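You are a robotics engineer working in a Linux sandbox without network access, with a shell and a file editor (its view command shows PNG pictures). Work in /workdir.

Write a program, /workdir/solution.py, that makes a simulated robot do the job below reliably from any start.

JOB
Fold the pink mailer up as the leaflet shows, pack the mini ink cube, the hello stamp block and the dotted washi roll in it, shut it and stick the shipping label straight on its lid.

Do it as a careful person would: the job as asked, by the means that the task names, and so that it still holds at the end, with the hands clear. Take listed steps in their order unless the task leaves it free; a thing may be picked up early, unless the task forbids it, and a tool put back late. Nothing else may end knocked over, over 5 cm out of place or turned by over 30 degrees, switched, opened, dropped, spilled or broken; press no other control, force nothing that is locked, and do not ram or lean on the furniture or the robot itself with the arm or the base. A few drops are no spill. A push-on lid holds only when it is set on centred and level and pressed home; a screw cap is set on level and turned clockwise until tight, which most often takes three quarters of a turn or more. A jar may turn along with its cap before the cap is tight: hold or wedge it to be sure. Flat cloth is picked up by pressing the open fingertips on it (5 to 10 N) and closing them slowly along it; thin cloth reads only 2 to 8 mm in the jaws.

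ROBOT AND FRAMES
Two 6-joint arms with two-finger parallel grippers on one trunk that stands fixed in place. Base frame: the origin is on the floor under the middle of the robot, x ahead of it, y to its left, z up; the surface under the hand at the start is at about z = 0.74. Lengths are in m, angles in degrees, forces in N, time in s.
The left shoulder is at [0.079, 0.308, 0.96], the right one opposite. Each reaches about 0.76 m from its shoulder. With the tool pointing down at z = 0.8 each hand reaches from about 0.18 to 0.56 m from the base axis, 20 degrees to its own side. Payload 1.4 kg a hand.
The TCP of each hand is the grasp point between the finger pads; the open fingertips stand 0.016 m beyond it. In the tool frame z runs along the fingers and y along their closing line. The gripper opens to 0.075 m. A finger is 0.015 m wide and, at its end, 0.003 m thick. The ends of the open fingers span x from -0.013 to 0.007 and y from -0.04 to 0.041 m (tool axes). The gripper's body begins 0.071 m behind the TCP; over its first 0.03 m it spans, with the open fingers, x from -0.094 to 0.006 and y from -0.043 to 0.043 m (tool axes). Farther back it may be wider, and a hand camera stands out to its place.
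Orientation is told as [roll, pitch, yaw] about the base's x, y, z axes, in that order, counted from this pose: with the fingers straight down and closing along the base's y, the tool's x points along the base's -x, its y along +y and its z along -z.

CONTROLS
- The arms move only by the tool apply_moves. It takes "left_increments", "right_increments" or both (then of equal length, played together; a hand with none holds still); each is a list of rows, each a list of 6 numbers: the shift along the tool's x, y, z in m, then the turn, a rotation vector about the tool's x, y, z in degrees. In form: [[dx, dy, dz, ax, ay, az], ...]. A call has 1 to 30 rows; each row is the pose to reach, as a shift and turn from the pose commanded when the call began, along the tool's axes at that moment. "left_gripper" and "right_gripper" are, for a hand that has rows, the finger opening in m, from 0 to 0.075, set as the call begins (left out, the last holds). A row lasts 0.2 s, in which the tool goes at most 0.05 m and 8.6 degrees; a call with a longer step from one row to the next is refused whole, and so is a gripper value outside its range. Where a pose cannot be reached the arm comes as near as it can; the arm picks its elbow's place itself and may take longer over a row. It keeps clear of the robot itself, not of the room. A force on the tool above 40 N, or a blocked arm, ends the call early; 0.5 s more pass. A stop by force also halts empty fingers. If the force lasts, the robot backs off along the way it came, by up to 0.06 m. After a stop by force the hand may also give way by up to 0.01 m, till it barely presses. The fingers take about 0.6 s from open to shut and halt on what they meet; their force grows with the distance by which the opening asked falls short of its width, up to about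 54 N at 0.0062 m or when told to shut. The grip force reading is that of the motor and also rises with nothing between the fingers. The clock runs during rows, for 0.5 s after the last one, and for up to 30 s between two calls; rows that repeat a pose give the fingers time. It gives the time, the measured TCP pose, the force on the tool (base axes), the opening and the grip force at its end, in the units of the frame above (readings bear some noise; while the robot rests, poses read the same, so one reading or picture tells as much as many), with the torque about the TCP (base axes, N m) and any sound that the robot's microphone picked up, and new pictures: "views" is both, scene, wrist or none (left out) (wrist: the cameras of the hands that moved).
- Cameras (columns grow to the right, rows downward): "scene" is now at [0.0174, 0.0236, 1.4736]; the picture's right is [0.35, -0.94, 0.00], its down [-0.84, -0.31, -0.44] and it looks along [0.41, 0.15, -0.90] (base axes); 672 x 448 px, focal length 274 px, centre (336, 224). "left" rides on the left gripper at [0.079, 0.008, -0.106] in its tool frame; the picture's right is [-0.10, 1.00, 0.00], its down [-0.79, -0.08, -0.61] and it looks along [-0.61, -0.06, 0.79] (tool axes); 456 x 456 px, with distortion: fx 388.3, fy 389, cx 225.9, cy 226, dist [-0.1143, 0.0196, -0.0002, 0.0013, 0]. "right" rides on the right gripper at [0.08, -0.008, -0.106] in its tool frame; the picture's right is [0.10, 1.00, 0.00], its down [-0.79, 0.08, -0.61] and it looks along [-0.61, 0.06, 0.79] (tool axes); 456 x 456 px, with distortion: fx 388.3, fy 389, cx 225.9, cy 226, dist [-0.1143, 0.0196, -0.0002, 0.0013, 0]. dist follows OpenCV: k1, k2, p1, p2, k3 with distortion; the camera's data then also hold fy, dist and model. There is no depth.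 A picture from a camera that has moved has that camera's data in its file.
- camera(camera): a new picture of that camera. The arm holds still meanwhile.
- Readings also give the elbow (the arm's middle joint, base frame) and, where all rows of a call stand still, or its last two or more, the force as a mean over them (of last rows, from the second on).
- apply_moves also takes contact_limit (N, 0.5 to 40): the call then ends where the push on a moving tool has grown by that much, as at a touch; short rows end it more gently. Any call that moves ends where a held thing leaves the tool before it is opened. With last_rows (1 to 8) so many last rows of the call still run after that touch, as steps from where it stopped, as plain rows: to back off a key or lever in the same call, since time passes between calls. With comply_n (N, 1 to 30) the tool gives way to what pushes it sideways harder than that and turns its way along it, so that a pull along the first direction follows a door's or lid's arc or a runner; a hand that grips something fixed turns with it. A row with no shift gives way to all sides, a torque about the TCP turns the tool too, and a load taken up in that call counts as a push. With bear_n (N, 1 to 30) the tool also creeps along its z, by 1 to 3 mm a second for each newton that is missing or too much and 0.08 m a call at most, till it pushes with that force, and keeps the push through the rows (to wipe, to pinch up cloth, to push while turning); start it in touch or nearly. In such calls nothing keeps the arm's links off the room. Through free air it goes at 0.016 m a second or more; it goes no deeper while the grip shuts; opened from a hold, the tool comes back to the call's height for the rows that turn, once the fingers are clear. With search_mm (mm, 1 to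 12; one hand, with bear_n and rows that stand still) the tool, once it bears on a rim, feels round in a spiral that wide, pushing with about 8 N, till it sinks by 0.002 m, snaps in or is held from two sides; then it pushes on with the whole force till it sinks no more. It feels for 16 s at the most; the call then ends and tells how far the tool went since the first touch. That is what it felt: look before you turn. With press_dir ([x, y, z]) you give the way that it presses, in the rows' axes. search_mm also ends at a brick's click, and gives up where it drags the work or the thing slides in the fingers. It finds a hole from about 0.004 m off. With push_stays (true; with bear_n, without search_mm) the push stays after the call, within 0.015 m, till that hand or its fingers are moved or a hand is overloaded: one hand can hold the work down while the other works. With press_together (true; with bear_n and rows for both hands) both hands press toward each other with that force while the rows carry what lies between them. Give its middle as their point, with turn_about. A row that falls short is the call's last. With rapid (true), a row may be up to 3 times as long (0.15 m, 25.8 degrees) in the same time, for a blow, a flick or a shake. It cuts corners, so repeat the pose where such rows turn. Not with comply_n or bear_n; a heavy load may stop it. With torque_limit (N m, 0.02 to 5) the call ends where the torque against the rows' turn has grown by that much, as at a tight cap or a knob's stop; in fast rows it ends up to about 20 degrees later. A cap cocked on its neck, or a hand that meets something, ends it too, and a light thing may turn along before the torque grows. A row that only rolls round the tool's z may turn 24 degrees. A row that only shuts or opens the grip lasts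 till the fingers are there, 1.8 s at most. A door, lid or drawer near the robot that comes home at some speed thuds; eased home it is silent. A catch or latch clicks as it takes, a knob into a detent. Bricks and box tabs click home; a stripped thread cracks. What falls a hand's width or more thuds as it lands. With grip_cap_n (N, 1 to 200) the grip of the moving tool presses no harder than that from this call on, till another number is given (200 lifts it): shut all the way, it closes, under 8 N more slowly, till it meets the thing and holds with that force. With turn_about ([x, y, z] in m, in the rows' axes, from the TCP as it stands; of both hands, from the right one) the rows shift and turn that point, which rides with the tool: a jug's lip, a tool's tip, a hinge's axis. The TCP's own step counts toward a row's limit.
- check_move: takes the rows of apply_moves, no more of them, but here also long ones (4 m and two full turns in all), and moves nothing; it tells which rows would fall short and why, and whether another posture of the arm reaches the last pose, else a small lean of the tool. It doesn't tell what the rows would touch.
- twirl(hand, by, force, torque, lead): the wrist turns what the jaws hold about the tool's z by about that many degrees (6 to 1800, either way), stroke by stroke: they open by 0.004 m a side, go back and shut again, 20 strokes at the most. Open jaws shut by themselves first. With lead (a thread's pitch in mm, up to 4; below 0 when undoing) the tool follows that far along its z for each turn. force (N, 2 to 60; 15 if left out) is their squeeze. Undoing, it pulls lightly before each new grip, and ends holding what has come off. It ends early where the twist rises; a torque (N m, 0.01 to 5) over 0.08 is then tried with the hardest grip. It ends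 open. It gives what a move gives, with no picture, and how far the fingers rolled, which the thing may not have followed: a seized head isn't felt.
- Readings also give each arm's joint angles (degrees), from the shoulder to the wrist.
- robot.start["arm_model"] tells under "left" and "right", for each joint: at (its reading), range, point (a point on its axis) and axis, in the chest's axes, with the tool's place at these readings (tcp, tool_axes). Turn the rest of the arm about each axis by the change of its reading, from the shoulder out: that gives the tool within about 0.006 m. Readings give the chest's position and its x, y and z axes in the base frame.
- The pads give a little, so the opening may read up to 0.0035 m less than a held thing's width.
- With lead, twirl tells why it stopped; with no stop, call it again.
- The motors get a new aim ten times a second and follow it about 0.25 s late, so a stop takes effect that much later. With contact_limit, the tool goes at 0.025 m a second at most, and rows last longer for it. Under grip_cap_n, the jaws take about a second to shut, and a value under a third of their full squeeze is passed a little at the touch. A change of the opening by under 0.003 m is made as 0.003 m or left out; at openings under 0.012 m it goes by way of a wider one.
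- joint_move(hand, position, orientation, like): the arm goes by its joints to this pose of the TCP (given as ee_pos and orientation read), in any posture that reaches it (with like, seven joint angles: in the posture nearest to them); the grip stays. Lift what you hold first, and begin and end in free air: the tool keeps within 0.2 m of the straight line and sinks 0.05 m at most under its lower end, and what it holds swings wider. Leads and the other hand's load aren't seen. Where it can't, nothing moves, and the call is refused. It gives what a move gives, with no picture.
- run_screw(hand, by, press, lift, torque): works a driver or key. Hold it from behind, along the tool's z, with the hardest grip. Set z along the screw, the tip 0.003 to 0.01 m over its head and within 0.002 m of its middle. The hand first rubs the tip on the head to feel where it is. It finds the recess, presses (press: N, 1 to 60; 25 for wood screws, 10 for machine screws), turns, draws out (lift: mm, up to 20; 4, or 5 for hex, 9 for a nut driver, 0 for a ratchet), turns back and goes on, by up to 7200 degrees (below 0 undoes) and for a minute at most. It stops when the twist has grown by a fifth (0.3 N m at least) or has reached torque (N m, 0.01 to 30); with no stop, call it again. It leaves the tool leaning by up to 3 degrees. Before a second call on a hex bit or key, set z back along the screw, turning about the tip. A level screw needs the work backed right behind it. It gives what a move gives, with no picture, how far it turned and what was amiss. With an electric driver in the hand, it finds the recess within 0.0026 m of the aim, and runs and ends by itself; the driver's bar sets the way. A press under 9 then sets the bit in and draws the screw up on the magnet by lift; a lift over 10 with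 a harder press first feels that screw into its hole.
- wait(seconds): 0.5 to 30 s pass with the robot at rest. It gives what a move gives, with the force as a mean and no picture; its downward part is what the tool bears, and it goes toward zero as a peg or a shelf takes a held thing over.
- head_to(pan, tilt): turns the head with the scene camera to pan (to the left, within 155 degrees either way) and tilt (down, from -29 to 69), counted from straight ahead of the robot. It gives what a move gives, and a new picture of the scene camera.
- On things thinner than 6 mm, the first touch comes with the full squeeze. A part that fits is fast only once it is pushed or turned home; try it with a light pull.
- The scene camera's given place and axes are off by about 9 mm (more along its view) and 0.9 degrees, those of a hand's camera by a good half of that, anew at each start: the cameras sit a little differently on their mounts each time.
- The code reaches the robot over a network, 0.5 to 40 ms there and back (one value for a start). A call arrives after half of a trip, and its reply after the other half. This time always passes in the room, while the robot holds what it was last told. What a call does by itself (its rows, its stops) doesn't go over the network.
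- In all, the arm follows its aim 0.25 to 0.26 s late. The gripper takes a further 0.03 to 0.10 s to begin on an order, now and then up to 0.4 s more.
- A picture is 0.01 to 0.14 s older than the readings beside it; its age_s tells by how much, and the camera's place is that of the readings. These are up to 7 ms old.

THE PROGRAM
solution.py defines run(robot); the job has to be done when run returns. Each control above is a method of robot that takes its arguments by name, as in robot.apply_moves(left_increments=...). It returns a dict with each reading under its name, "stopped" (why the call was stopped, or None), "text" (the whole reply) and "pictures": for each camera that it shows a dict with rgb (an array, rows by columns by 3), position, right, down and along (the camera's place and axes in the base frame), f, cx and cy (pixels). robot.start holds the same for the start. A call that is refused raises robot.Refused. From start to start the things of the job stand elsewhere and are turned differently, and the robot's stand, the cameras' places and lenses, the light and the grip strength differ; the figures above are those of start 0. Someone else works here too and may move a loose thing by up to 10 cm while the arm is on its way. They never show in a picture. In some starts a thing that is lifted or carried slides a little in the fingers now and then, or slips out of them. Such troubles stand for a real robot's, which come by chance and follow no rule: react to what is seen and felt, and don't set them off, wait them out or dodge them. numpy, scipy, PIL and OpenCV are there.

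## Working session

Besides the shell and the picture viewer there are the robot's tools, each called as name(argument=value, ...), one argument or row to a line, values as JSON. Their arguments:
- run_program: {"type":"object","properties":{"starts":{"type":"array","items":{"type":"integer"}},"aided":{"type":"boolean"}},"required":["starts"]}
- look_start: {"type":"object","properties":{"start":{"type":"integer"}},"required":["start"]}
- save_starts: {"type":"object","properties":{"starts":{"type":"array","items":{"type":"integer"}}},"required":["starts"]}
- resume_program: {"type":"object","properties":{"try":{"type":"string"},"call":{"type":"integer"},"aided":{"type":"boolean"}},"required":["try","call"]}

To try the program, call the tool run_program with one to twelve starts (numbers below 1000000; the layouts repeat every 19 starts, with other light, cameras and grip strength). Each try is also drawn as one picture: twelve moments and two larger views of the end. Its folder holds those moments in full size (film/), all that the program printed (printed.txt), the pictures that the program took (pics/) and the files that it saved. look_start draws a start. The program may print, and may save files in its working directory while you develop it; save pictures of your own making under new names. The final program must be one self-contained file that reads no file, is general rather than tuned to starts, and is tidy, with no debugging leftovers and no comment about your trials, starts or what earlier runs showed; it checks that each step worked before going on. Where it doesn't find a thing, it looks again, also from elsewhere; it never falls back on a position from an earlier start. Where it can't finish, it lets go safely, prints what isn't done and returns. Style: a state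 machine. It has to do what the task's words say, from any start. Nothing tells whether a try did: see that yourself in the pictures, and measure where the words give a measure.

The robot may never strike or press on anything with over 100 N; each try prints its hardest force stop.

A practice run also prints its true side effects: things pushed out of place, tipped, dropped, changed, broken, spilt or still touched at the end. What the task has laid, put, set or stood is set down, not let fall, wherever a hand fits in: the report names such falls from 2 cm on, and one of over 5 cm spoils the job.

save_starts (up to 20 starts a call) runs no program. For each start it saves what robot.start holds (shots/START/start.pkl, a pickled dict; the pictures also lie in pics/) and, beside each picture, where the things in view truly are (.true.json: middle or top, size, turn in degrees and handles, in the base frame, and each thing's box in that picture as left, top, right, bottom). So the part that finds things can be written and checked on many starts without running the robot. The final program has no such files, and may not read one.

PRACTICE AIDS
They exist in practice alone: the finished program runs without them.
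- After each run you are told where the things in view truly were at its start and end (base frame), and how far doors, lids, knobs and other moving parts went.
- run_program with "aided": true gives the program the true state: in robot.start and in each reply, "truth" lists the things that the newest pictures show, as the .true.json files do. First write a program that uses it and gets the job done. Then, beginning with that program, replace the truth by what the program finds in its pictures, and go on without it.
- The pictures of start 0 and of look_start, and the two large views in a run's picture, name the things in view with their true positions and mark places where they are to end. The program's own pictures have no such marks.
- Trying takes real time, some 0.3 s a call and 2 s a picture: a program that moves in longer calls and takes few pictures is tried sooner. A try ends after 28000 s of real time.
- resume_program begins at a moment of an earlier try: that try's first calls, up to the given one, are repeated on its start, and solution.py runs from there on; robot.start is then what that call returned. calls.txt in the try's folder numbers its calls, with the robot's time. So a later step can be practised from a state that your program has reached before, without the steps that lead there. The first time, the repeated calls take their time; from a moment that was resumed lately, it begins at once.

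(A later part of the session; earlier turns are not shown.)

```bash
cd /workdir && cat dev/dry.py | head -80; cat dev/mv.py; ls runs/078_start97 | head -40; ls shots | head -30
```

```text
"""dry.py LAYOUT.. : the program on ideal arms and ideal sight; reports tight reach / clearance"""
import lib; from lib import *; from lay import LAY
lib._print=lambda *a,**k:OUT.append('!! '+' '.join(map(str,a))); OUT=[]; LOW=[]; REC=[]
import builtins,os
def reply_for(qs,gaps):
    r={'stopped':None,'time':0}
    for h,q in qs.items():
        P=Chain(h,q).pose; r[h+'_ee_pos']=(place(P,-16*EZ)+749*EZ)/1000; r[h+'_orientation']=Rotation.from_matrix(P[:3,:3]@DOWN).as_euler('xyz',degrees=True)
        r[h+'_joint angles']=np.insert(q,2,0); r[h+'_finger_gap']=gaps[h]/1000
    return r
class Fake:
    Refused=KeyError
    def __init__(s): s.q={h:solve_arm(h,PARKED[h])[0] for h in HANDS}; s.g={h:75 for h in HANDS}; s.start=reply_for(s.q,s.g)
    def __getattr__(s,n): return lambda **k:reply_for(s.q,s.g)
def dry(lay,dpose=(0,0,0)):
    F=Fake(); job=Job(F); room=job.room; tr=job.tracker; L=LAY[lay]; W={}; OUT.clear()
    lab=lying(*L['shipping label']); room.mat=lying(*L['green project mat']) if 'green project mat' in L else lab@frame((-17,315,0)); room.label.pose=lab
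    for t in room.items: x,y,a=L[THINGS[t.tint]]; t.pose=lying(x,y,a-90)
    room.furnish(); tr.put_box(*L['pink mailer'],1,1)
    fx=room.fixed; m=place(inverse(room.mat),fx); plate=(fx[:,0]<153)&(fx[:,2]>84)&(np.abs(fx[:,1])<426); parts={'plate':fx[plate],'leaf':fx[(m[:,0]>232)&~plate],'feeder':fx[(m[:,0]<=232)&~plate]}
    Body.view=lambda s,n:None; Body.settle=lambda *a,**k:None; Body.get_in_step=lambda *a:None; Room.sees=lambda *a:True
    def look(s,hands=HANDS,bent=None):
        for c,a in (bent or {}).items(): tr.expect(c,a)
        return [None]*3
    Room.look=look
    def note(k,v,lim):
        key=f'{job.state}/{names()} {k}'
        if v<min(lim,W.get(key,99)): W[key]=v
    def names():
        f=sys._getframe(); o=[]
        while f:
            if f.f_globals is lib.__dict__: o.append(f.f_code.co_name)
            f=f.f_back
        o=o[::-1]; return o[2]+('>' if 'travel' in o else '')
    def play(s,paths,pushes=None,grips=None,**o):
        F.g.update(grips or {})
        for h,p in paths.items():
            ot=OTHER[h]; P=dict(parts,hh=skin(arm_lumps(ot,s.chain(ot,F.q[ot]),F.g[ot])[:-3],16)); qs=list(p)[::-2]
            if job.state not in('make_room','pack'):
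                P['item']=np.vstack([t.points() for t in room.items])
                if job.state not in('square_up','take_label'):
                    for q in qs: c=place(inverse(tr.box)@s.chain(h,q).pose,hand_shape(h,round(F.g[h]))[2]); LOW.extend(c[c[:,2]<24])
            if '>' not in names() and job.state not in('make_room','square_up','take_label') and names()not in('pick','put_aside'): REC.append((job.state+'/'+names(),h,[inverse(tr.box)@s.chain(h,q).pose for q in list(p)[::-4]],F.g[h]))
            for k,pts in P.items():
                for q in qs:
                    ch=s.chain(h,q); low=place(ch.pose,hand_shape(h,round(F.g[h]))[2][16:])[:,2].min(); ch.pose[2,3]+=500; ch.points[:,2]+=500
                    note(h[0]+'-'+k,clearance(h,ch,F.g[h],pts+500*EZ),6); note(h[0]+'-mat',low,5)
            for q in qs: note(h[0]+'-room',solve_arm(h,Chain(h,q).pose)[1],3)
            F.q[h]=s.arms[h].goal=p[-1]
        s.reply=reply_for(F.q,F.g)
    Body.play=play
    def grip(s,h,gap,**k):
        f=sys._getframe(1).f_locals; F.g[h]=gap or (2*f['item'].half[1] if 'item' in f else 2); s.reply=reply_for(F.q,F.g)
    Body.grip=grip
    job.state='make_room'; t0=time.time(); last=plan_of(tr.box); ip=[t.pose for t in room.items]
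    while job.state and not job.failures and job.state not in os.environ.get('UNTIL','').split(','):
        st_=job.state; job.step()
        if norm(plan_of(tr.box)-last)>1: last=plan_of(tr.box); OUT.append(f'drag{last.round()}')
        for i,t in enumerate(room.items):
            if t.pose is not ip[i] and not is_packed(t,tr.box): ip[i]=t.pose; OUT.append(f'{t.tint}{plan_of(t.pose).round()}')
        if job.state=='stand_ear' and any(dpose): tr.put_box(*(plan_of(tr.box)+dpose),1,1)
    builtins.print(lay,re.sub(r'\. *|(?<=\[) +',' ',' '.join(OUT)).replace('!! The mailer is folded, packed, shut and labelled ','OK'),'|',', '.join(f'{k} {v:.0f}' for k,v in W.items()),'%.0fs'%(time.time()-t0),flush=True)
    return job
if __name__=='__main__':
    for a in sys.argv[1:]: v=list(map(int,a.split(','))); dry(v[0],v[1:] or (0,0,0))
    if os.environ.get('ZONE'):
        c=np.array(LOW); builtins.print([(x,int(np.abs(c[(c[:,0]>=x)&(c[:,0]<x+30),1]).max(initial=0))) for x in range(-180,330,30)])
"""mv.py RUN FROM TO [x,y,z] : a tool point's place per move"""
import sys,glob,pickle
from lib import *
def moves(d):
    f=open(d+'/moves.pkl','rb')
    while True:
        try: yield pickle.load(f)
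        except EOFError: return
def rundir(r): r=str(r); return glob.glob('/workdir/runs/%03d_%s'%(int(r.split('.')[0]),'start'+r.split('.')[1] if '.' in r else '*'))[0]
def tracker_at(d,n):
    fs=sorted(glob.glob(d+'/u*.pkl')); fs=[f for f in fs if int(f[-8:-4])<=n] or fs[:1]
    return unplain(pickle.load(open(fs[-1],'rb'))['post'])
if __name__=='__main__':
    d=rundir(sys.argv[1]); at=vec(*map(float,sys.argv[4].split(','))) if len(sys.argv)>4 else vec(0,0,0)
    for n,w,h,a,q,wf in moves(d):
        if int(sys.argv[2])<=n<=int(sys.argv[3]):
            a=unplain(a); tr=tracker_at(d,n); B=inverse(tr.box); tq=(a.goal+a.give()-q)/JOINT_GIVE
            P=true_chain(h,q-JOINT_FLEX*tq,tr.errors(h),a.heading[0]).pose; Gp=true_chain(h,a.goal,tr.errors(h)).pose
            print(n,w,h,place(B@P,at),place(B@Gp,at),'dq',(q-a.goal).round(2),'hd',a.heading,wf)
c0000.pkl
c0005.pkl
c0019.pkl
c0044.pkl
c0048.pkl
calls.txt
f0005purple.pkl
f0005tan.pkl
f0005teal.pkl
f0005white.pkl
film
film.png
log.txt
moves.pkl
o0005s.jpg
o0017l.jpg
o0035l.jpg
o0044r.jpg
pics
printed.txt
solution.py
u0005.pkl
u0017.pkl
u0035.pkl
u0044.pkl
0
1
10
11
12
13
14
15
16
17
18
2
3
4
5
6
7
8
9
```

```bash
cd /workdir && dev/py dev/build.py lib && dev/py - <<'E'
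from lib import *; from lay import LAY; from mv import *
for k in range(19):
    L=LAY[k]; lab=lying(*L['shipping label']); m=lying(*L['green project mat']) if 'green project mat' in L else lab@frame((-17,315,0)); print(k,plan_of(m),end=' | ')
print()
d=rundir('78.97'); u=pickle.load(open(d+'/u0005.pkl','rb')); tr=tracker_at(d,44); v=unplain(u['views'])[0]; tr.aim(v)
mat=find_mat(v,tr.evidence(v,'green')); print(plan_of(mat))
print(place(inverse(mat),v.on_level([(129,100),(486,93),(60,280),(545,295)],-2)))
E
dev/lg 78.97 30 50 | cut -c1-220
```

```text
0 [382. 119.   0.] | 1 [427.   2.   1.] | 2 [373.5  88.7   1. ] | 3 [319.  59.   1.] | 4 [370. 103.   0.] | 5 [361. -30.   0.] | 6 [374.  24.   1.] | 7 [331.5  19.2  -1. ] | 8 [366. -16.   0.] | 9 [469.   3.   1.] | 10 [ 248.7 -266.2  -45. ] | 11 [375.    6.4  -2. ] | 12 [416.5 118.2  -1. ] | 13 [322.   9.   0.] | 14 [468. -54.  -1.] | 15 [374. -60.  -1.] | 16 [421.  34.  -2.] | 17 [367.  84.   0.] | 18 [519.  20.   0.] | 
[365.5  80.    1.3]
[[ 479.5  580.4   -2. ]
 [ 453.4 -565.4   -2. ]
 [-113.1  594.5   -2. ]
 [-192.  -542.9   -2. ]]
[30] travel l[-85 88 43] e[-1.8 0.2 0.1] F[0 0 -0] g75.0 
[32] travel l[18 131 36] e[-0.3 1.7 0.4] F[-0 -0 -0] g75.0 
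[34] travel l[55 204 34] e[-1.8 0 -1.5] F[0 -0 1] g75.0 
[35] look lllll box [341.4  44.7  -2.4] T341,43,-3 agr 0.83 84/93/70/71/200 
[36] travel l[-87 402 200] e[1 0.3 0.5] F[-0 -0 -0] g75.0 back:0
[37] travel r[-109 -132 98] e[-2.5 -1.5 -1.8] F[1 -0 1] g75.0 
[39] travel r[-57 -177 56] e[-1.3 -1.2 0.5] F[0 -0 -0] g75.0 
[41] travel r[-85 -92 42] e[-0.5 -0.3 -0.3] F[-0 0 -0] g75.0 
[43] travel r[22 -132 34] e[1 -0.1 -0.5] F[-0 0 0] g75.0 
[44] look rrrr box [339.3  43.1  -2.5] T341,43,-3 agr 0.81 80/115/87/70 
!! calibrate: the right hand finds no free way
== 44 calibrate left f2 t=88.0
[45] back_off l[-86 403 201] e[1.5 0.9 1 ] F[-0 -0 -1] g75.0 
[46] back_off r[25 -131 31] e[2.3 0.9 -0.1] F[-0 0 -0] g75.0 
[48] travel l[-87 404 199] e[0 0.5 -0.5] F[0 -0 0] g75.0 
!! calibrate: the right hand finds no free way
== 48 END calibrate t=92.5
[49] end  front:0 ro:0 rbe:0 rw:0 :T341,43,-3 teal:498,384,9,-16 tan:541,198,9,-128 purple:280,331,8,128 white:396,-226,75,-89
```

```bash
cd /workdir && ls shots/10 shots/10/pics; dev/py dev/mont.py 2 1 shots/10/pics/*scene.png shots/0/pics/*scene.png; dev/py - <<'E'
from lib import *; from mv import *
import dry
d=rundir('78.97'); n,ck=pickle.load(open(d+'/c0044.pkl','rb'))
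F=dry.Fake(); 
for m in moves(d):
    if m[0]<=44: F.q[m[2]]=m[4]
F.start=dry.reply_for(F.q,F.g); job=Job(F); load_job(job,ck); r=job.room; b=job.body; h='right'
start=b.goal(h); pts=r.obstacles(h)
for nm,p in (('fixed',r.fixed),('card',card_points(job.tracker.panels())),('arm',r.other_arm(h))):
    print(nm,[round(r.room_at(h,[b.joints_for(h,shifted(start,vec(0,y,z)))[0]],75,p)) for y,z in((0,0),(0,10),(0,20),(0,50),(0,100),(0,190),(-60,190))])
print([round(b.joints_for(h,shifted(start,vec(0,y,z)))[1]) for y,z in((0,0),(0,10),(0,20),(0,50),(0,100),(0,190),(-60,190))])
print(b.joints_for(h,start),b.joints_for(h,PARKED[h]))
E
```

```text
shots/10:
pics
start.pkl

shots/10/pics:
000_left.json
000_left.png
000_left.true.json
000_right.json
000_right.png
000_right.true.json
000_scene.json
000_scene.png
000_scene.true.json
(448, 1344, 3)
```

View /workdir/tmp/m.png

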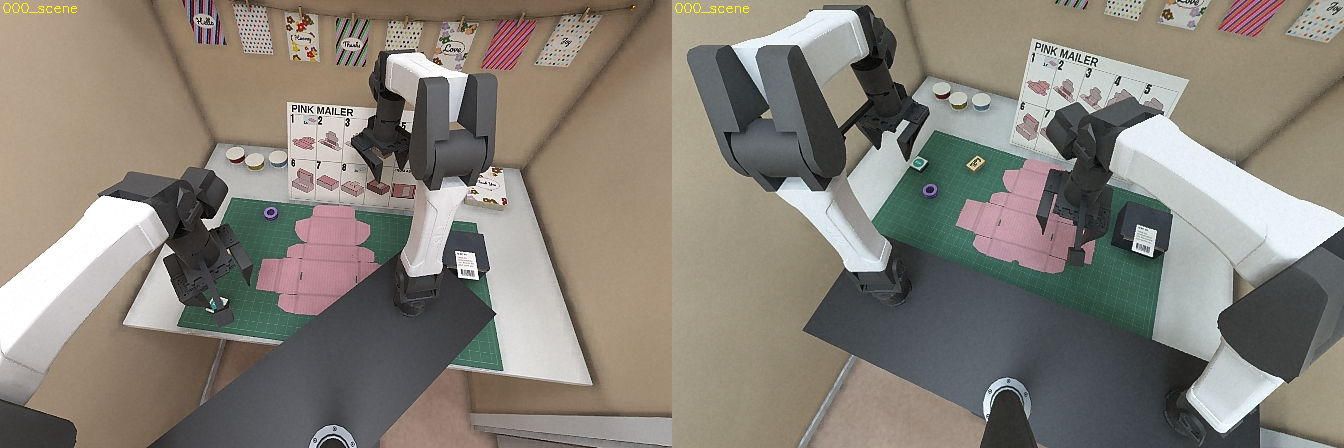

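```bash
cd /workdir && cat > dev/at.py <<'E'
"""job_at(RUN,CALL): an offline Job restored from a checkpoint"""
import lib; from lib import *; from mv import *
_p=lib._print; import dry; lib._print=_p
def job_at(run,n):
    d=rundir(run); _,ck=pickle.load(open(d+f'/c{n:04d}.pkl','rb')); F=dry.Fake()
    for m in moves(d):
        if m[0]<=n: F.q[m[2]]=m[4]
    F.start=dry.reply_for(F.q,F.g); job=Job(F); load_job(job,ck); return job
E
dev/py - <<'E'
from at import *
job=job_at('78.97',44); r=job.room; b=job.body; h='right'
start=b.goal(h); pts=r.obstacles(h)
for nm,p in (('fixed',r.fixed),('card',card_points(job.tracker.panels())),('arm',r.other_arm(h))):
    print(nm,[round(r.room_at(h,[b.joints_for(h,shifted(start,vec(0,y,z)))[0]],75,p)) for y,z in((0,0),(0,10),(0,20),(0,50),(0,100),(0,190),(-60,190))])
print([round(b.joints_for(h,shifted(start,vec(0,y,z)))[1]) for y,z in((0,0),(0,10),(0,20),(0,50),(0,100),(0,190),(-60,190))])
print(b.joints_for(h,start),b.joints_for(h,PARKED[h])); print(start)
E
```

```text
fixed [25, 30, 30, 30, 30, 30, 30]
card [28, 30, 30, 30, 30, 30, 30]
arm [30, 30, 30, 30, 30, 30, 30]
[35, 33, 32, 26, 16, -4, 0]
(array([31.6, 43.6, 88.2, 52.8, 86.8, 21.5]), np.float64(35.21409770136093)) (array([-30.8,   5.3, 102.2,  72.1,  91.1, -28.2]), np.float64(15.858656961515067))
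[[ -1.   -0.2  -0.1 355.4]
 [ -0.2   1.    0.  -89.1]
 [  0.1   0.   -1.   31.4]
 [  0.    0.    0.    1. ]]
```

```bash
cd /workdir && dev/py - <<'E'
from ed import *
sub('''PARKED = {hand: stance((270, 450 * SIDE[hand], 200), 180) for hand in HANDS}
''','''BOOTH_WALLS = 568.0  # to either side of the mat's middle
''')
sub('''        self.fixed = skin([lattice(*BASE_PLATE)], 20)
''','''        self.fixed, self.parked = None, {}

    def find_mat(self):
        view = self.body.view("scene")
        self.mat = find_mat(view, self.tracker.evidence(view, "green"))
        self.furnish()
        return view
''')
redef("    def furnish(",'''    def furnish(self):
        """Takes note of the walls, the leaflet and whatever else stands behind the mat, and of the label's feeder."""
        leaflet = [(LEAFLET_FOOT + LEAFLET_SLOPE * (z + 9) + x, y, z) for x, y, z in lattice((0, 2), (-215, 215), (0, 258))]
        walls = [lattice((-700, 460), side * (BOOTH_WALLS + vec(0, 1)), (0, 520)) for side in (1, -1)]
        lumps = [place(self.mat, lump) for lump in (leaflet, lattice((280, 282), (-520, 520), (0, 110)), *walls)]
        if self.label.pose is not None:
            lumps.append(place(self.label.pose, lattice(*FEEDER)))
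        self.fixed = skin(lumps + [lattice(*BASE_PLATE)], 16)
        for hand in HANDS:
            poses = [stance((270, y * SIDE[hand], 200), 180) for y in range(450, 200, -15)]
            self.parked[hand] = next((pose for pose in poses if self.allows(
                hand, [pose, shifted(pose, 20 * SIDE[hand] * EY)], OPEN, self.fixed, 25)), poses[-1])
''')
redef("    def travel(self, hand",'''    def travel(self, hand, pose, gap):
        """Takes a free hand to a pose by the first of several ways that keeps clear of everything."""
        start, points = self.body.goal(hand), self.obstacles(hand)
        ways = [[start, pose]]
        detours = ((20, 0), (60, 0), (20, 60), (60, 60), (110, 0), (110, 70), (40, 140), (110, 140), (180, 70))
        for level, (rise, aside) in itertools.product(sorted((start[2, 3], pose[2, 3]), reverse=True), detours):
            first, last = (shifted(end, vec(0, aside * SIDE[hand], max(level + rise - end[2, 3], 0))) for end in (start, pose))
            ways += [[start, last, pose], [start, first, pose], [start, first, last, pose]]
        ways += [[start, shifted(start, 50 * EZ), self.parked[hand], shifted(pose, vec(0, aside * SIDE[hand], 70)), pose]
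                 for aside in (0, 70)]
        ends = [self.body.joints_for(hand, end)[0] for end in (start, pose)]
        wanted, best, chosen = min(14.0, self.room_at(hand, ends, gap, points)) - 2, -np.inf, None
        for way in itertools.takewhile(lambda _: best < wanted, ways):
            joints, spare = zip(*(self.body.joints_for(hand, stop) for stop in way))
            if min(spare[1:]) >= 1:
                path = np.vstack([np.linspace(a, b, int(np.abs((a - b) * (2, 2, 2, 1, 1, 0.7)).max() / 4) + 3)[1:]
                                  for a, b in zip(joints, joints[1:])])
                room = self.room_at(hand, path, gap, points, best)
                if room > best:
                    best, chosen = room, way
        require(best > min(wanted, 4) - 3, f"the {hand} hand finds no free way")
        for stop in chosen[1:]:
            self.body.swing({hand: stop}, {hand: gap})

    def park(self, hand):
        self.travel(hand, self.parked[hand], OPEN)
''')
sub('''            self.travel(hand, PARKED[hand], OPEN)
        view''','''            self.park(hand)
        view''')
sub("self.room.travel(name, PARKED[name], OPEN)","self.room.park(name)")
sub("            room.travel(hand, PARKED[hand], OPEN)\n        view = room.look([])[0]\n        room.mat = find_mat(view, tracker.evidence(view, \"green\"))\n","            room.park(hand)\n        room.look([])\n        view = room.find_mat()\n")
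sub('''        self.body.swing(PARKED)
        self.body.note(self.robot.head_to(pan=(0, -25, 25)[self.failures % 3], tilt=64))
        view = self.body.view("scene")
        room.mat = find_mat(view, tracker.evidence(view, "green"))
        require(room.mat is not None, "the mat is not in sight")
        room.furnish()
''','''        self.body.note(self.robot.head_to(pan=(0, -25, 25)[self.failures % 3], tilt=64))
        room.find_mat()
        self.body.swing(room.parked)
        view = room.find_mat()
''')
sub('''from the evidence of green in a picture; or None."""''','''from the evidence of green in a picture."""''')
sub('''    if len(green) < 500:
        return None
''','''    require(len(green) > 400, "the mat is not in sight")
''')
# behind the lid
redef("def behind_lid(",'''def behind_lid(angle, radius=168, off=0):
    lean, depth, towards, y = between(angle, (8, 56, 9, 117, 52), (22, 56, 9, 130, 38), (35, 56, 8, 128, 38),
                                      (60, 55, 5, 102, 38), (85, 54, 1, 88, 38), (125, 40, 0, 86, 40))
    return stance(on("lid", (HALF_DEPTH + radius, y, -depth - off), back=angle), 180, (lean, towards), at=(6, 0, 0))
''')
redef("def get_behind_lid(",'''def lift_lid(hand, top):
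    """Slips the shut fingers under the raised tuck flap and swings the back wall up to an angle.
    Returns the angle from which they did."""
    start = max(8.0, hand.tracker.angles["back"] - 8)
    hand.approach(shifted(behind_lid(start), vec(0, 84 - behind_lid(start)[1, 3], 6)))
    hand.go(shifted(hand.here(), vec(0, -10, -6)), behind_lid(start))
    angles = np.linspace(start, top, 12)
    hand.stroke(map(behind_lid, angles), [(-0.7 * sin(angle), -0.8, 0.7 * cos(angle)) for angle in angles], 70)
    return start
''')
redef("def swing_lid(",'''def swing_lid(hand, top):
    """Bends the back wall to an angle and lets it spring back."""
    start = lift_lid(hand, top)
    hand.go(*map(behind_lid, np.linspace(top, max(start, top / 3), 6)), speed=90)
    hand.by(0, 50, 10)
''')
sub("behind_lid(angle, 44, 40, max","behind_lid(angle, 44, max")
sub("    hand.go(*map(behind_lid, np.linspace(get_behind_lid(hand), 135, 12)), speed=70)\n","    lift_lid(hand, 135)\n")
E
sed -i 's/s.q={h:solve_arm(h,PARKED\[h\])\[0\] for h in HANDS}/s.q={h:solve_arm(h,stance((270,330*SIDE[h],200),180))[0] for h in HANDS}/' dev/dry.py
dev/lg 78.101 150 200 | cut -c1-200 | head -40; dev/lg 78.104 150 260 | grep -E 'bend_back|look|==|!!' | cut -c1-170 | head -50
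```

```text
[150] look lrs box [348.7  38.5  -0.9] T343,36,-1 agr 0.87 105/62/176 front=33(35) back=25~6(27) lo=-2(0) lt=1~2 lfe=86~3(91) rfe=1~2(0)
== 150 stand_back left f0 t=229.5
[152] travel l[-0 224 125] e[-0.1 -0.7 -0.4] F[-0 0 0] g75.0 
[153] let_go r[-3 -40 6] e[-1.4 -0.8 -1.4] F[-0 0 0] g56.0 
[154] let_go r[-2 -40 29] e[-0.6 -0.9 0.8] F[0 1 -1] g56.0 
[156] travel r[-10 -169 27] e[-1 -0.6 -1.3] F[-0 -0 1] g30.0 front:36 back:29
[158] look rs box [349.3  38.3  -0.7] T343,36,-1 agr 0.90 84/274 front=32(36) back=26~2(29) lid=1~2 lo=-1(0) lt=1~2(0) lfe=84~3 ro=-1(0) ri=1~2(0) rfe=1~2(0)
[159] press_on r[-13 -170 12] e[-3.6 -1.7 -2.2] F[0 0 -0] g30.0 
[163] press_on r[-16 -171 5] e[-6.8 -3.4 -1.3] F[2 2 -7] g30.0 front:35 back:28
[164] press_on r[-17 -173 3] e[-7.4 -4.7 -3.3] F[2 2 -21] g30.0 
[165] travel l[219 85 146] e[-0.2 0 0.6] F[0 0 -0] g0.0 
[166] travel l[219 84 52] e[-0.5 -0.8 0.3] F[-0 0 0] g0.0 front:36 back:27
[168] look ls box [349.4  38.1  -0.7] T343,36,-1 agr 0.93 0/269 front=32(36) back=26~2(27) lid=1~2(0) lo=-1 lt=1~2 lfe=83~3 ro=-1(-0) ri=1~2(0) rfe=1(0)
[169] get_behind_lid l[219 53 45] e[-1 -0 -1.1] F[-0 0 0] g0.0 
[171] bend_back_wall_over l[-61 53 122] e[-0.7 0.7 0.8] F[0 -0 -0] g0.0 front:35 rt:0 :T344,36,-1 z1 t0
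[172] bend_back_wall_over l[29 41 35] e[0.2 0.8 -0.3] F[-0 -1 -0] g0.0 front:33 back:26
[173] bend_back_wall_over l[6 55 5] e[-14.7 15.1 -20.3] F[-0 -1 -3] g0.0 front:35 ro:0 :T344,36,-1
[175] bend_back_wall_over l[57 41 48] e[-0.8 0.9 -0.3] F[0 -1 -0] g0.0 front:33 :T344,36,-1 z1 t0
[176] bend_back_wall_over l[74 40 48] e[-0.3 -0.2 -0.4] F[-0 -0 -0] g0.0 
[177] bend_back_wall_over l[73 149 48] e[-1.2 -0.6 0.1] F[0 -0 -0] g0.0 front:34 back:25
[180] look lrs box [349.8  38.2  -0.7] T344,36,-1 z1 t0 agr 0.87 114/50/269 front=32(34) back=24(25) lid=1 lo=-1(0) lt=1~2(0) lfe=82~3 ro=-2(-0) ri=1~2(0) rfe=1(0) rbe=-1
!! stand_back: the back wall does not stand
== 180 stand_back left f1 t=278.8
[181] back_off l[73 149 49] e[0.6 -0.3 0.4] F[-0 0 0] g0.0 
[182] let_go r[-17 -170 5] e[-6.9 -1.7 -1.8] F[2 1 -3] g30.0 ro:0
[183] let_go r[-8 -167 28] e[1.9 0.8 1 ] F[-0 0 0] g30.0 
[184] back_off r[-7 -166 28] e[1 1 0.5] F[-0 -0 0] g30.0 
[186] travel l[-1 225 125] e[-0.9 0.1 -0.1] F[0 0 0] g74.7 
[188] travel r[-9 -169 29] e[0.4 -0.4 0.7] F[0 0 -1] g30.0 
[190] look rs box [349.8  38.6  -0.6] T344,36,-1 z1 t0 agr 0.90 90/274 front=32(34) back=25~2(25) lid=1~2 lt=1~2(0) lfe=82~3 ro=-1(0) rt=1~2(-0) ri=1~2(0) rfe=1(0) rbe=-1
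[191] press_on r[-13 -170 13] e[-3.4 -1.6 -1.9] F[0 0 -0] g30.0 
[195] press_on r[-14 -172 5] e[-4.7 -4.1 -1 ] F[2 2 -7] g30.0 front:35 back:27 :T344,36,-1
[196] press_on r[-15 -173 3] e[-5.8 -4.9 -3.2] F[1 2 -20] g30.0 back:25 :T344,36,-1 z1 t0
[197] travel l[221 85 145] e[0.7 -0.1 0.4] F[-0 0 0] g0.0 back:24
[198] travel l[220 85 50] e[-0.8 -0.1 1.6] F[0 -0 -0] g0.0 front:34 back:26
[200] look ls box [350.   38.4  -0.6] T344,36,-1 z1 t0 agr 0.93 0/268 front=32(34) back=25~2(26) lid=1~2(-0) lt=1~2 lfe=82~3 ro=-1(-0) rt=1~2(-0) ri=1~2(0) rfe=1(0) rbe=-
[151] look lrs box [347.5  10.7  -0.9] T346,12,0 agr 0.63 59/37/108 front=-1(-0) back=26(26) lid=1 lo=-1(0) lfe=28(30)
[158] look lrs box [347.1  10.3  -0.6] T346,12,0 agr 0.62 90/38/111 back=26(26) lid=1 lt=1(-0) lfe=92~3(91)
== 158 lift_front left f0 t=225.3
[161] look ls box [347.   10.9  -0.8] T346,12,0 agr 0.75 78/137 back=26(26) lid=1~2 lt=1(-0) lfe=92~4(91)
[175] look lrs box [348.   11.9  -1.6] T347,12,-1 agr 0.77 87/37/155 front=38~2(36) back=26~2(26) lid=1~2 lo=-1(0) lfe=92~5(90)
== 175 stand_back left f0 t=246.5
[183] look rs box [348.3  10.9  -1.4] T347,12,-1 agr 0.92 82/304 front=37(36) back=26(29) lid=1~2 lt=1~2(-0) lfe=89~5
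[193] look ls box [348.4  11.3  -1.4] T347,12,-1 agr 0.92 0/297 front=37~2(38) back=26(27) lt=1~2 lfe=88~6
[196] bend_back_wall_over l[-62 52 120] e[-1.5 0.4 -0.4] F[0 0 0] g0.0 front:36 back:24 :T347,12,-1 z1 t0
[197] bend_back_wall_over l[28 41 35] e[-1.3 1.1 -0.1] F[0 -1 -0] g0.0 back:26
[198] bend_back_wall_over l[7 56 3] e[-13.7 15.8 -21.4] F[-0 -1 -3] g0.0 ro:0 :T347,12,-1
[200] bend_back_wall_over l[57 40 48] e[-1 -0 -0.5] F[0 -0 -0] g0.0 :T347,12,-1 z1 t0
[201] bend_back_wall_over l[74 40 48] e[0.1 0.2 -0.5] F[-0 -0 -0] g0.0 
[202] bend_back_wall_over l[74 150 46] e[-0.1 0.1 -2 ] F[-0 -0 0] g0.0 back:24
[205] look lrs box [348.8  10.7  -1.3] T347,12,-1 z1 t0 agr 0.81 99/14/290 front=35~2(36) back=25(24) lfe=85~6 ro=-1(0) rbe=-1(-0) rw=1~2
!! stand_back: the back wall does not stand
== 205 stand_back left f1 t=296.1
[215] look rs box [348.3  11.2  -1.3] T347,12,-1 z1 t0 agr 0.92 84/301 front=36(36) back=25(24) flap=-1~2 lfe=82~5 rw=1~2(0)
[225] look ls box [348.5  11.3  -1.3] T347,12,-1 z1 t0 agr 0.94 0/294 front=36~2(36) back=25(24) flap=-1~2(0) lfe=81~4 rw=1~2
[228] bend_back_wall_over l[-60 52 120] e[0.2 0 -0.5] F[0 1 0] g0.0 back:26 :T347,13,-1 z1 t0
[229] bend_back_wall_over l[29 40 34] e[0.4 0.5 -0.7] F[-0 -0 -0] g0.0 
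[230] bend_back_wall_over l[13 56 4] e[-7.2 15.7 -20.7] F[-2 -1 -5] g0.0 front:38 ro:0 :T347,13,-1
[232] bend_back_wall_over l[57 41 48] e[-0.9 1.2 -0.3] F[0 -1 -0] g0.0 front:37 lid:0 :T347,13,-1 z1 t0
[233] bend_back_wall_over l[74 40 49] e[-0.3 -0.3 0.4] F[-0 -0 -0] g0.0 
[234] bend_back_wall_over l[73 151 47] e[-1.1 0.7 -1.2] F[0 -0 0] g0.0 
[237] look lrs box [348.9  11.3  -1.2] T347,13,-1 z1 t0 agr 0.82 100/5/294 front=36~2(37) back=25(26) lid=1 flap=-1~2 lfe=80~4 ro=-1(-0) rbe=-1(-0) rw=1
!! stand_back: the back wall does not stand
== 237 stand_back left f2 t=345.9
[248] look rs box [348.7  11.4  -1.3] T348,13,-1 z1 t0 agr 0.92 78/301 front=37(36) back=25(27) lid=1 flap=-1~2 lfe=80~4 ro=-1(0) rfe=-1~2(0) rbe=-1(-0) rw=1(0)
[258] look ls box [348.8  11.6  -1.3] T348,13,-1 z1 t0 agr 0.94 0/292 front=36~2(36) back=26(26) flap=-1~2(0) lfe=80~4 ro=-1(0) rfe=-1~2(0) rbe=-1(-0) rw=1~2
```

```bash
cd /workdir && dev/py - <<'E'
from ed import *
sub('''        bend_back_wall_over(self.worker, 149 + self.failures, 9 + 2 * self.failures)
''','''        harder = self.failures if self.angle("back") > 60 else 0
        bend_back_wall_over(self.worker, 149 + harder, 9 + harder)
''')
sub('''hand.angle("back ear"), end, (0, 35, 30))''','''hand.angle("back ear") - 12, end, (0, 35, 30))''')
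sub('''            require(self.angle("back") >= 10, "the lid did not come off the mat")
''','')
sub('''def in_slot(slot, camera_side, tilt, y=76.7, z=0.8):''','''def in_slot(slot, camera_side, tilt, y=76.7, z=0.8, cant=6):''')
sub('''(tilt, camera_side + 180), (6, 90 * slot), at=(0, finger, 0))''','''(tilt, camera_side + 180), (cant, 90 * slot),
                  at=(0, finger, 0))''')
sub('''    body.move(hand, shifted(body.goal(hand), 30 * EZ))


# ----''','''    eased = lying(*plan_of(body.pose(hand) @ inverse(hook())))
    body.move(hand, *(eased @ hook(77.5, z, cant) for z, cant in ((1, 6), (3, 0), (14, -10), (36, -10))), speed=40)


# ----''')
sub('''(62, 12, 40, 31, 28, -2, -0.5), (76, 16, 40, 31, 20, -1.2, -2), (80, 35, 36, 31, 10, -0.3, -3),''','''(62, 12, 41, 31, 28, -1.5, -0.5), (76, 16, 44, 31, 20, -0.7, -2), (80, 35, 39, 31, 10, 0, -3),''')
E
dev/py dev/build.py dev fail=3 && (dev/py dev/dry.py 0 2 10 & dev/py dev/dry.py 14 15 12; wait)
```

```text
0 tan[ 492 371 -180 ] drag[354 116 0 ] !! side_wall: the side wall did not lock |  8s
14 teal[343 236 -90 ] drag[354 -44 -0 ] !! side_wall: the side wall did not lock |  7s
2 purple[399 353 135 ] tan[ 418 425 -180 ] drag[346 84 0 ] !! side_wall: the side wall did not lock |  7s
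15 tan[ 389 240 -180 ] purple[469 202 -15 ] drag[346 -48 -0 ] !! side_wall: the side wall did not lock |  8s
12 teal[ 391 395 -180 ] purple[511 357 -30 ] drag[354 116 -0 ] !! side_wall: the side wall did not lock |  8s
10 purple[ 293 -463 -75 ] tan[ 228 -500 45 ] teal[ 228 -415 180 ] drag[374 -68 -11 ] !! side_wall: the side wall did not lock | raise_lid/swing_lid> r-leaf -6, raise_lid/swing_lid r-leaf -2 10s
```

```bash
cd /workdir && sed -i 's/f=sys._getframe(1).f_locals; F.g/s.clicked=True; f=sys._getframe(1).f_locals; F.g/' dev/dry.py && (dev/py dev/dry.py 0 2 10 & dev/py dev/dry.py 14 15 12; wait)
```

```text
0 tan[ 492 371 -180 ] drag[354 116 0 ] !! lay_label: the label has stayed on its feeder | side_wall/click_side_wall r-hh 2 14s
14 teal[343 236 -90 ] drag[354 -44 -0 ] !! lay_label: the label has stayed on its feeder | side_wall/click_side_wall r-hh 4, pack/park l-hh 6 15s
2 purple[399 353 135 ] tan[ 418 425 -180 ] drag[346 84 0 ] !! lay_label: the label has stayed on its feeder | side_wall/click_side_wall r-hh 5 15s
15 tan[ 389 240 -180 ] purple[469 202 -15 ] drag[346 -48 -0 ] teal[428 155 45 ] !! lay_label: the label has stayed on its feeder | side_wall/click_side_wall r-hh 4, pack/park l-hh 3 19s
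10 purple[ 293 -463 -75 ] tan[ 228 -500 45 ] teal[ 228 -415 180 ] drag[374 -68 -11 ] teal[ 403 -353 -180 ] !! take_label: the label is out of reach | raise_lid/swing_lid> r-leaf -6, raise_lid/swing_lid r-leaf -2, other_ears/tuck_back_ear> l-feeder -20, other_ears/tuck_back_ear l-feeder -16, other_ears/tuck_front_ear> l-feeder -8, wing/fold_wing> l-feeder -28, wing/fold_wing l-feeder -26, wing/hold_front_wall> l-feeder -5 18s
12 teal[ 391 395 -180 ] purple[511 357 -30 ] drag[354 116 -0 ] !! lay_label: the label has stayed on its feeder | side_wall/click_side_wall r-hh 2 17s
```

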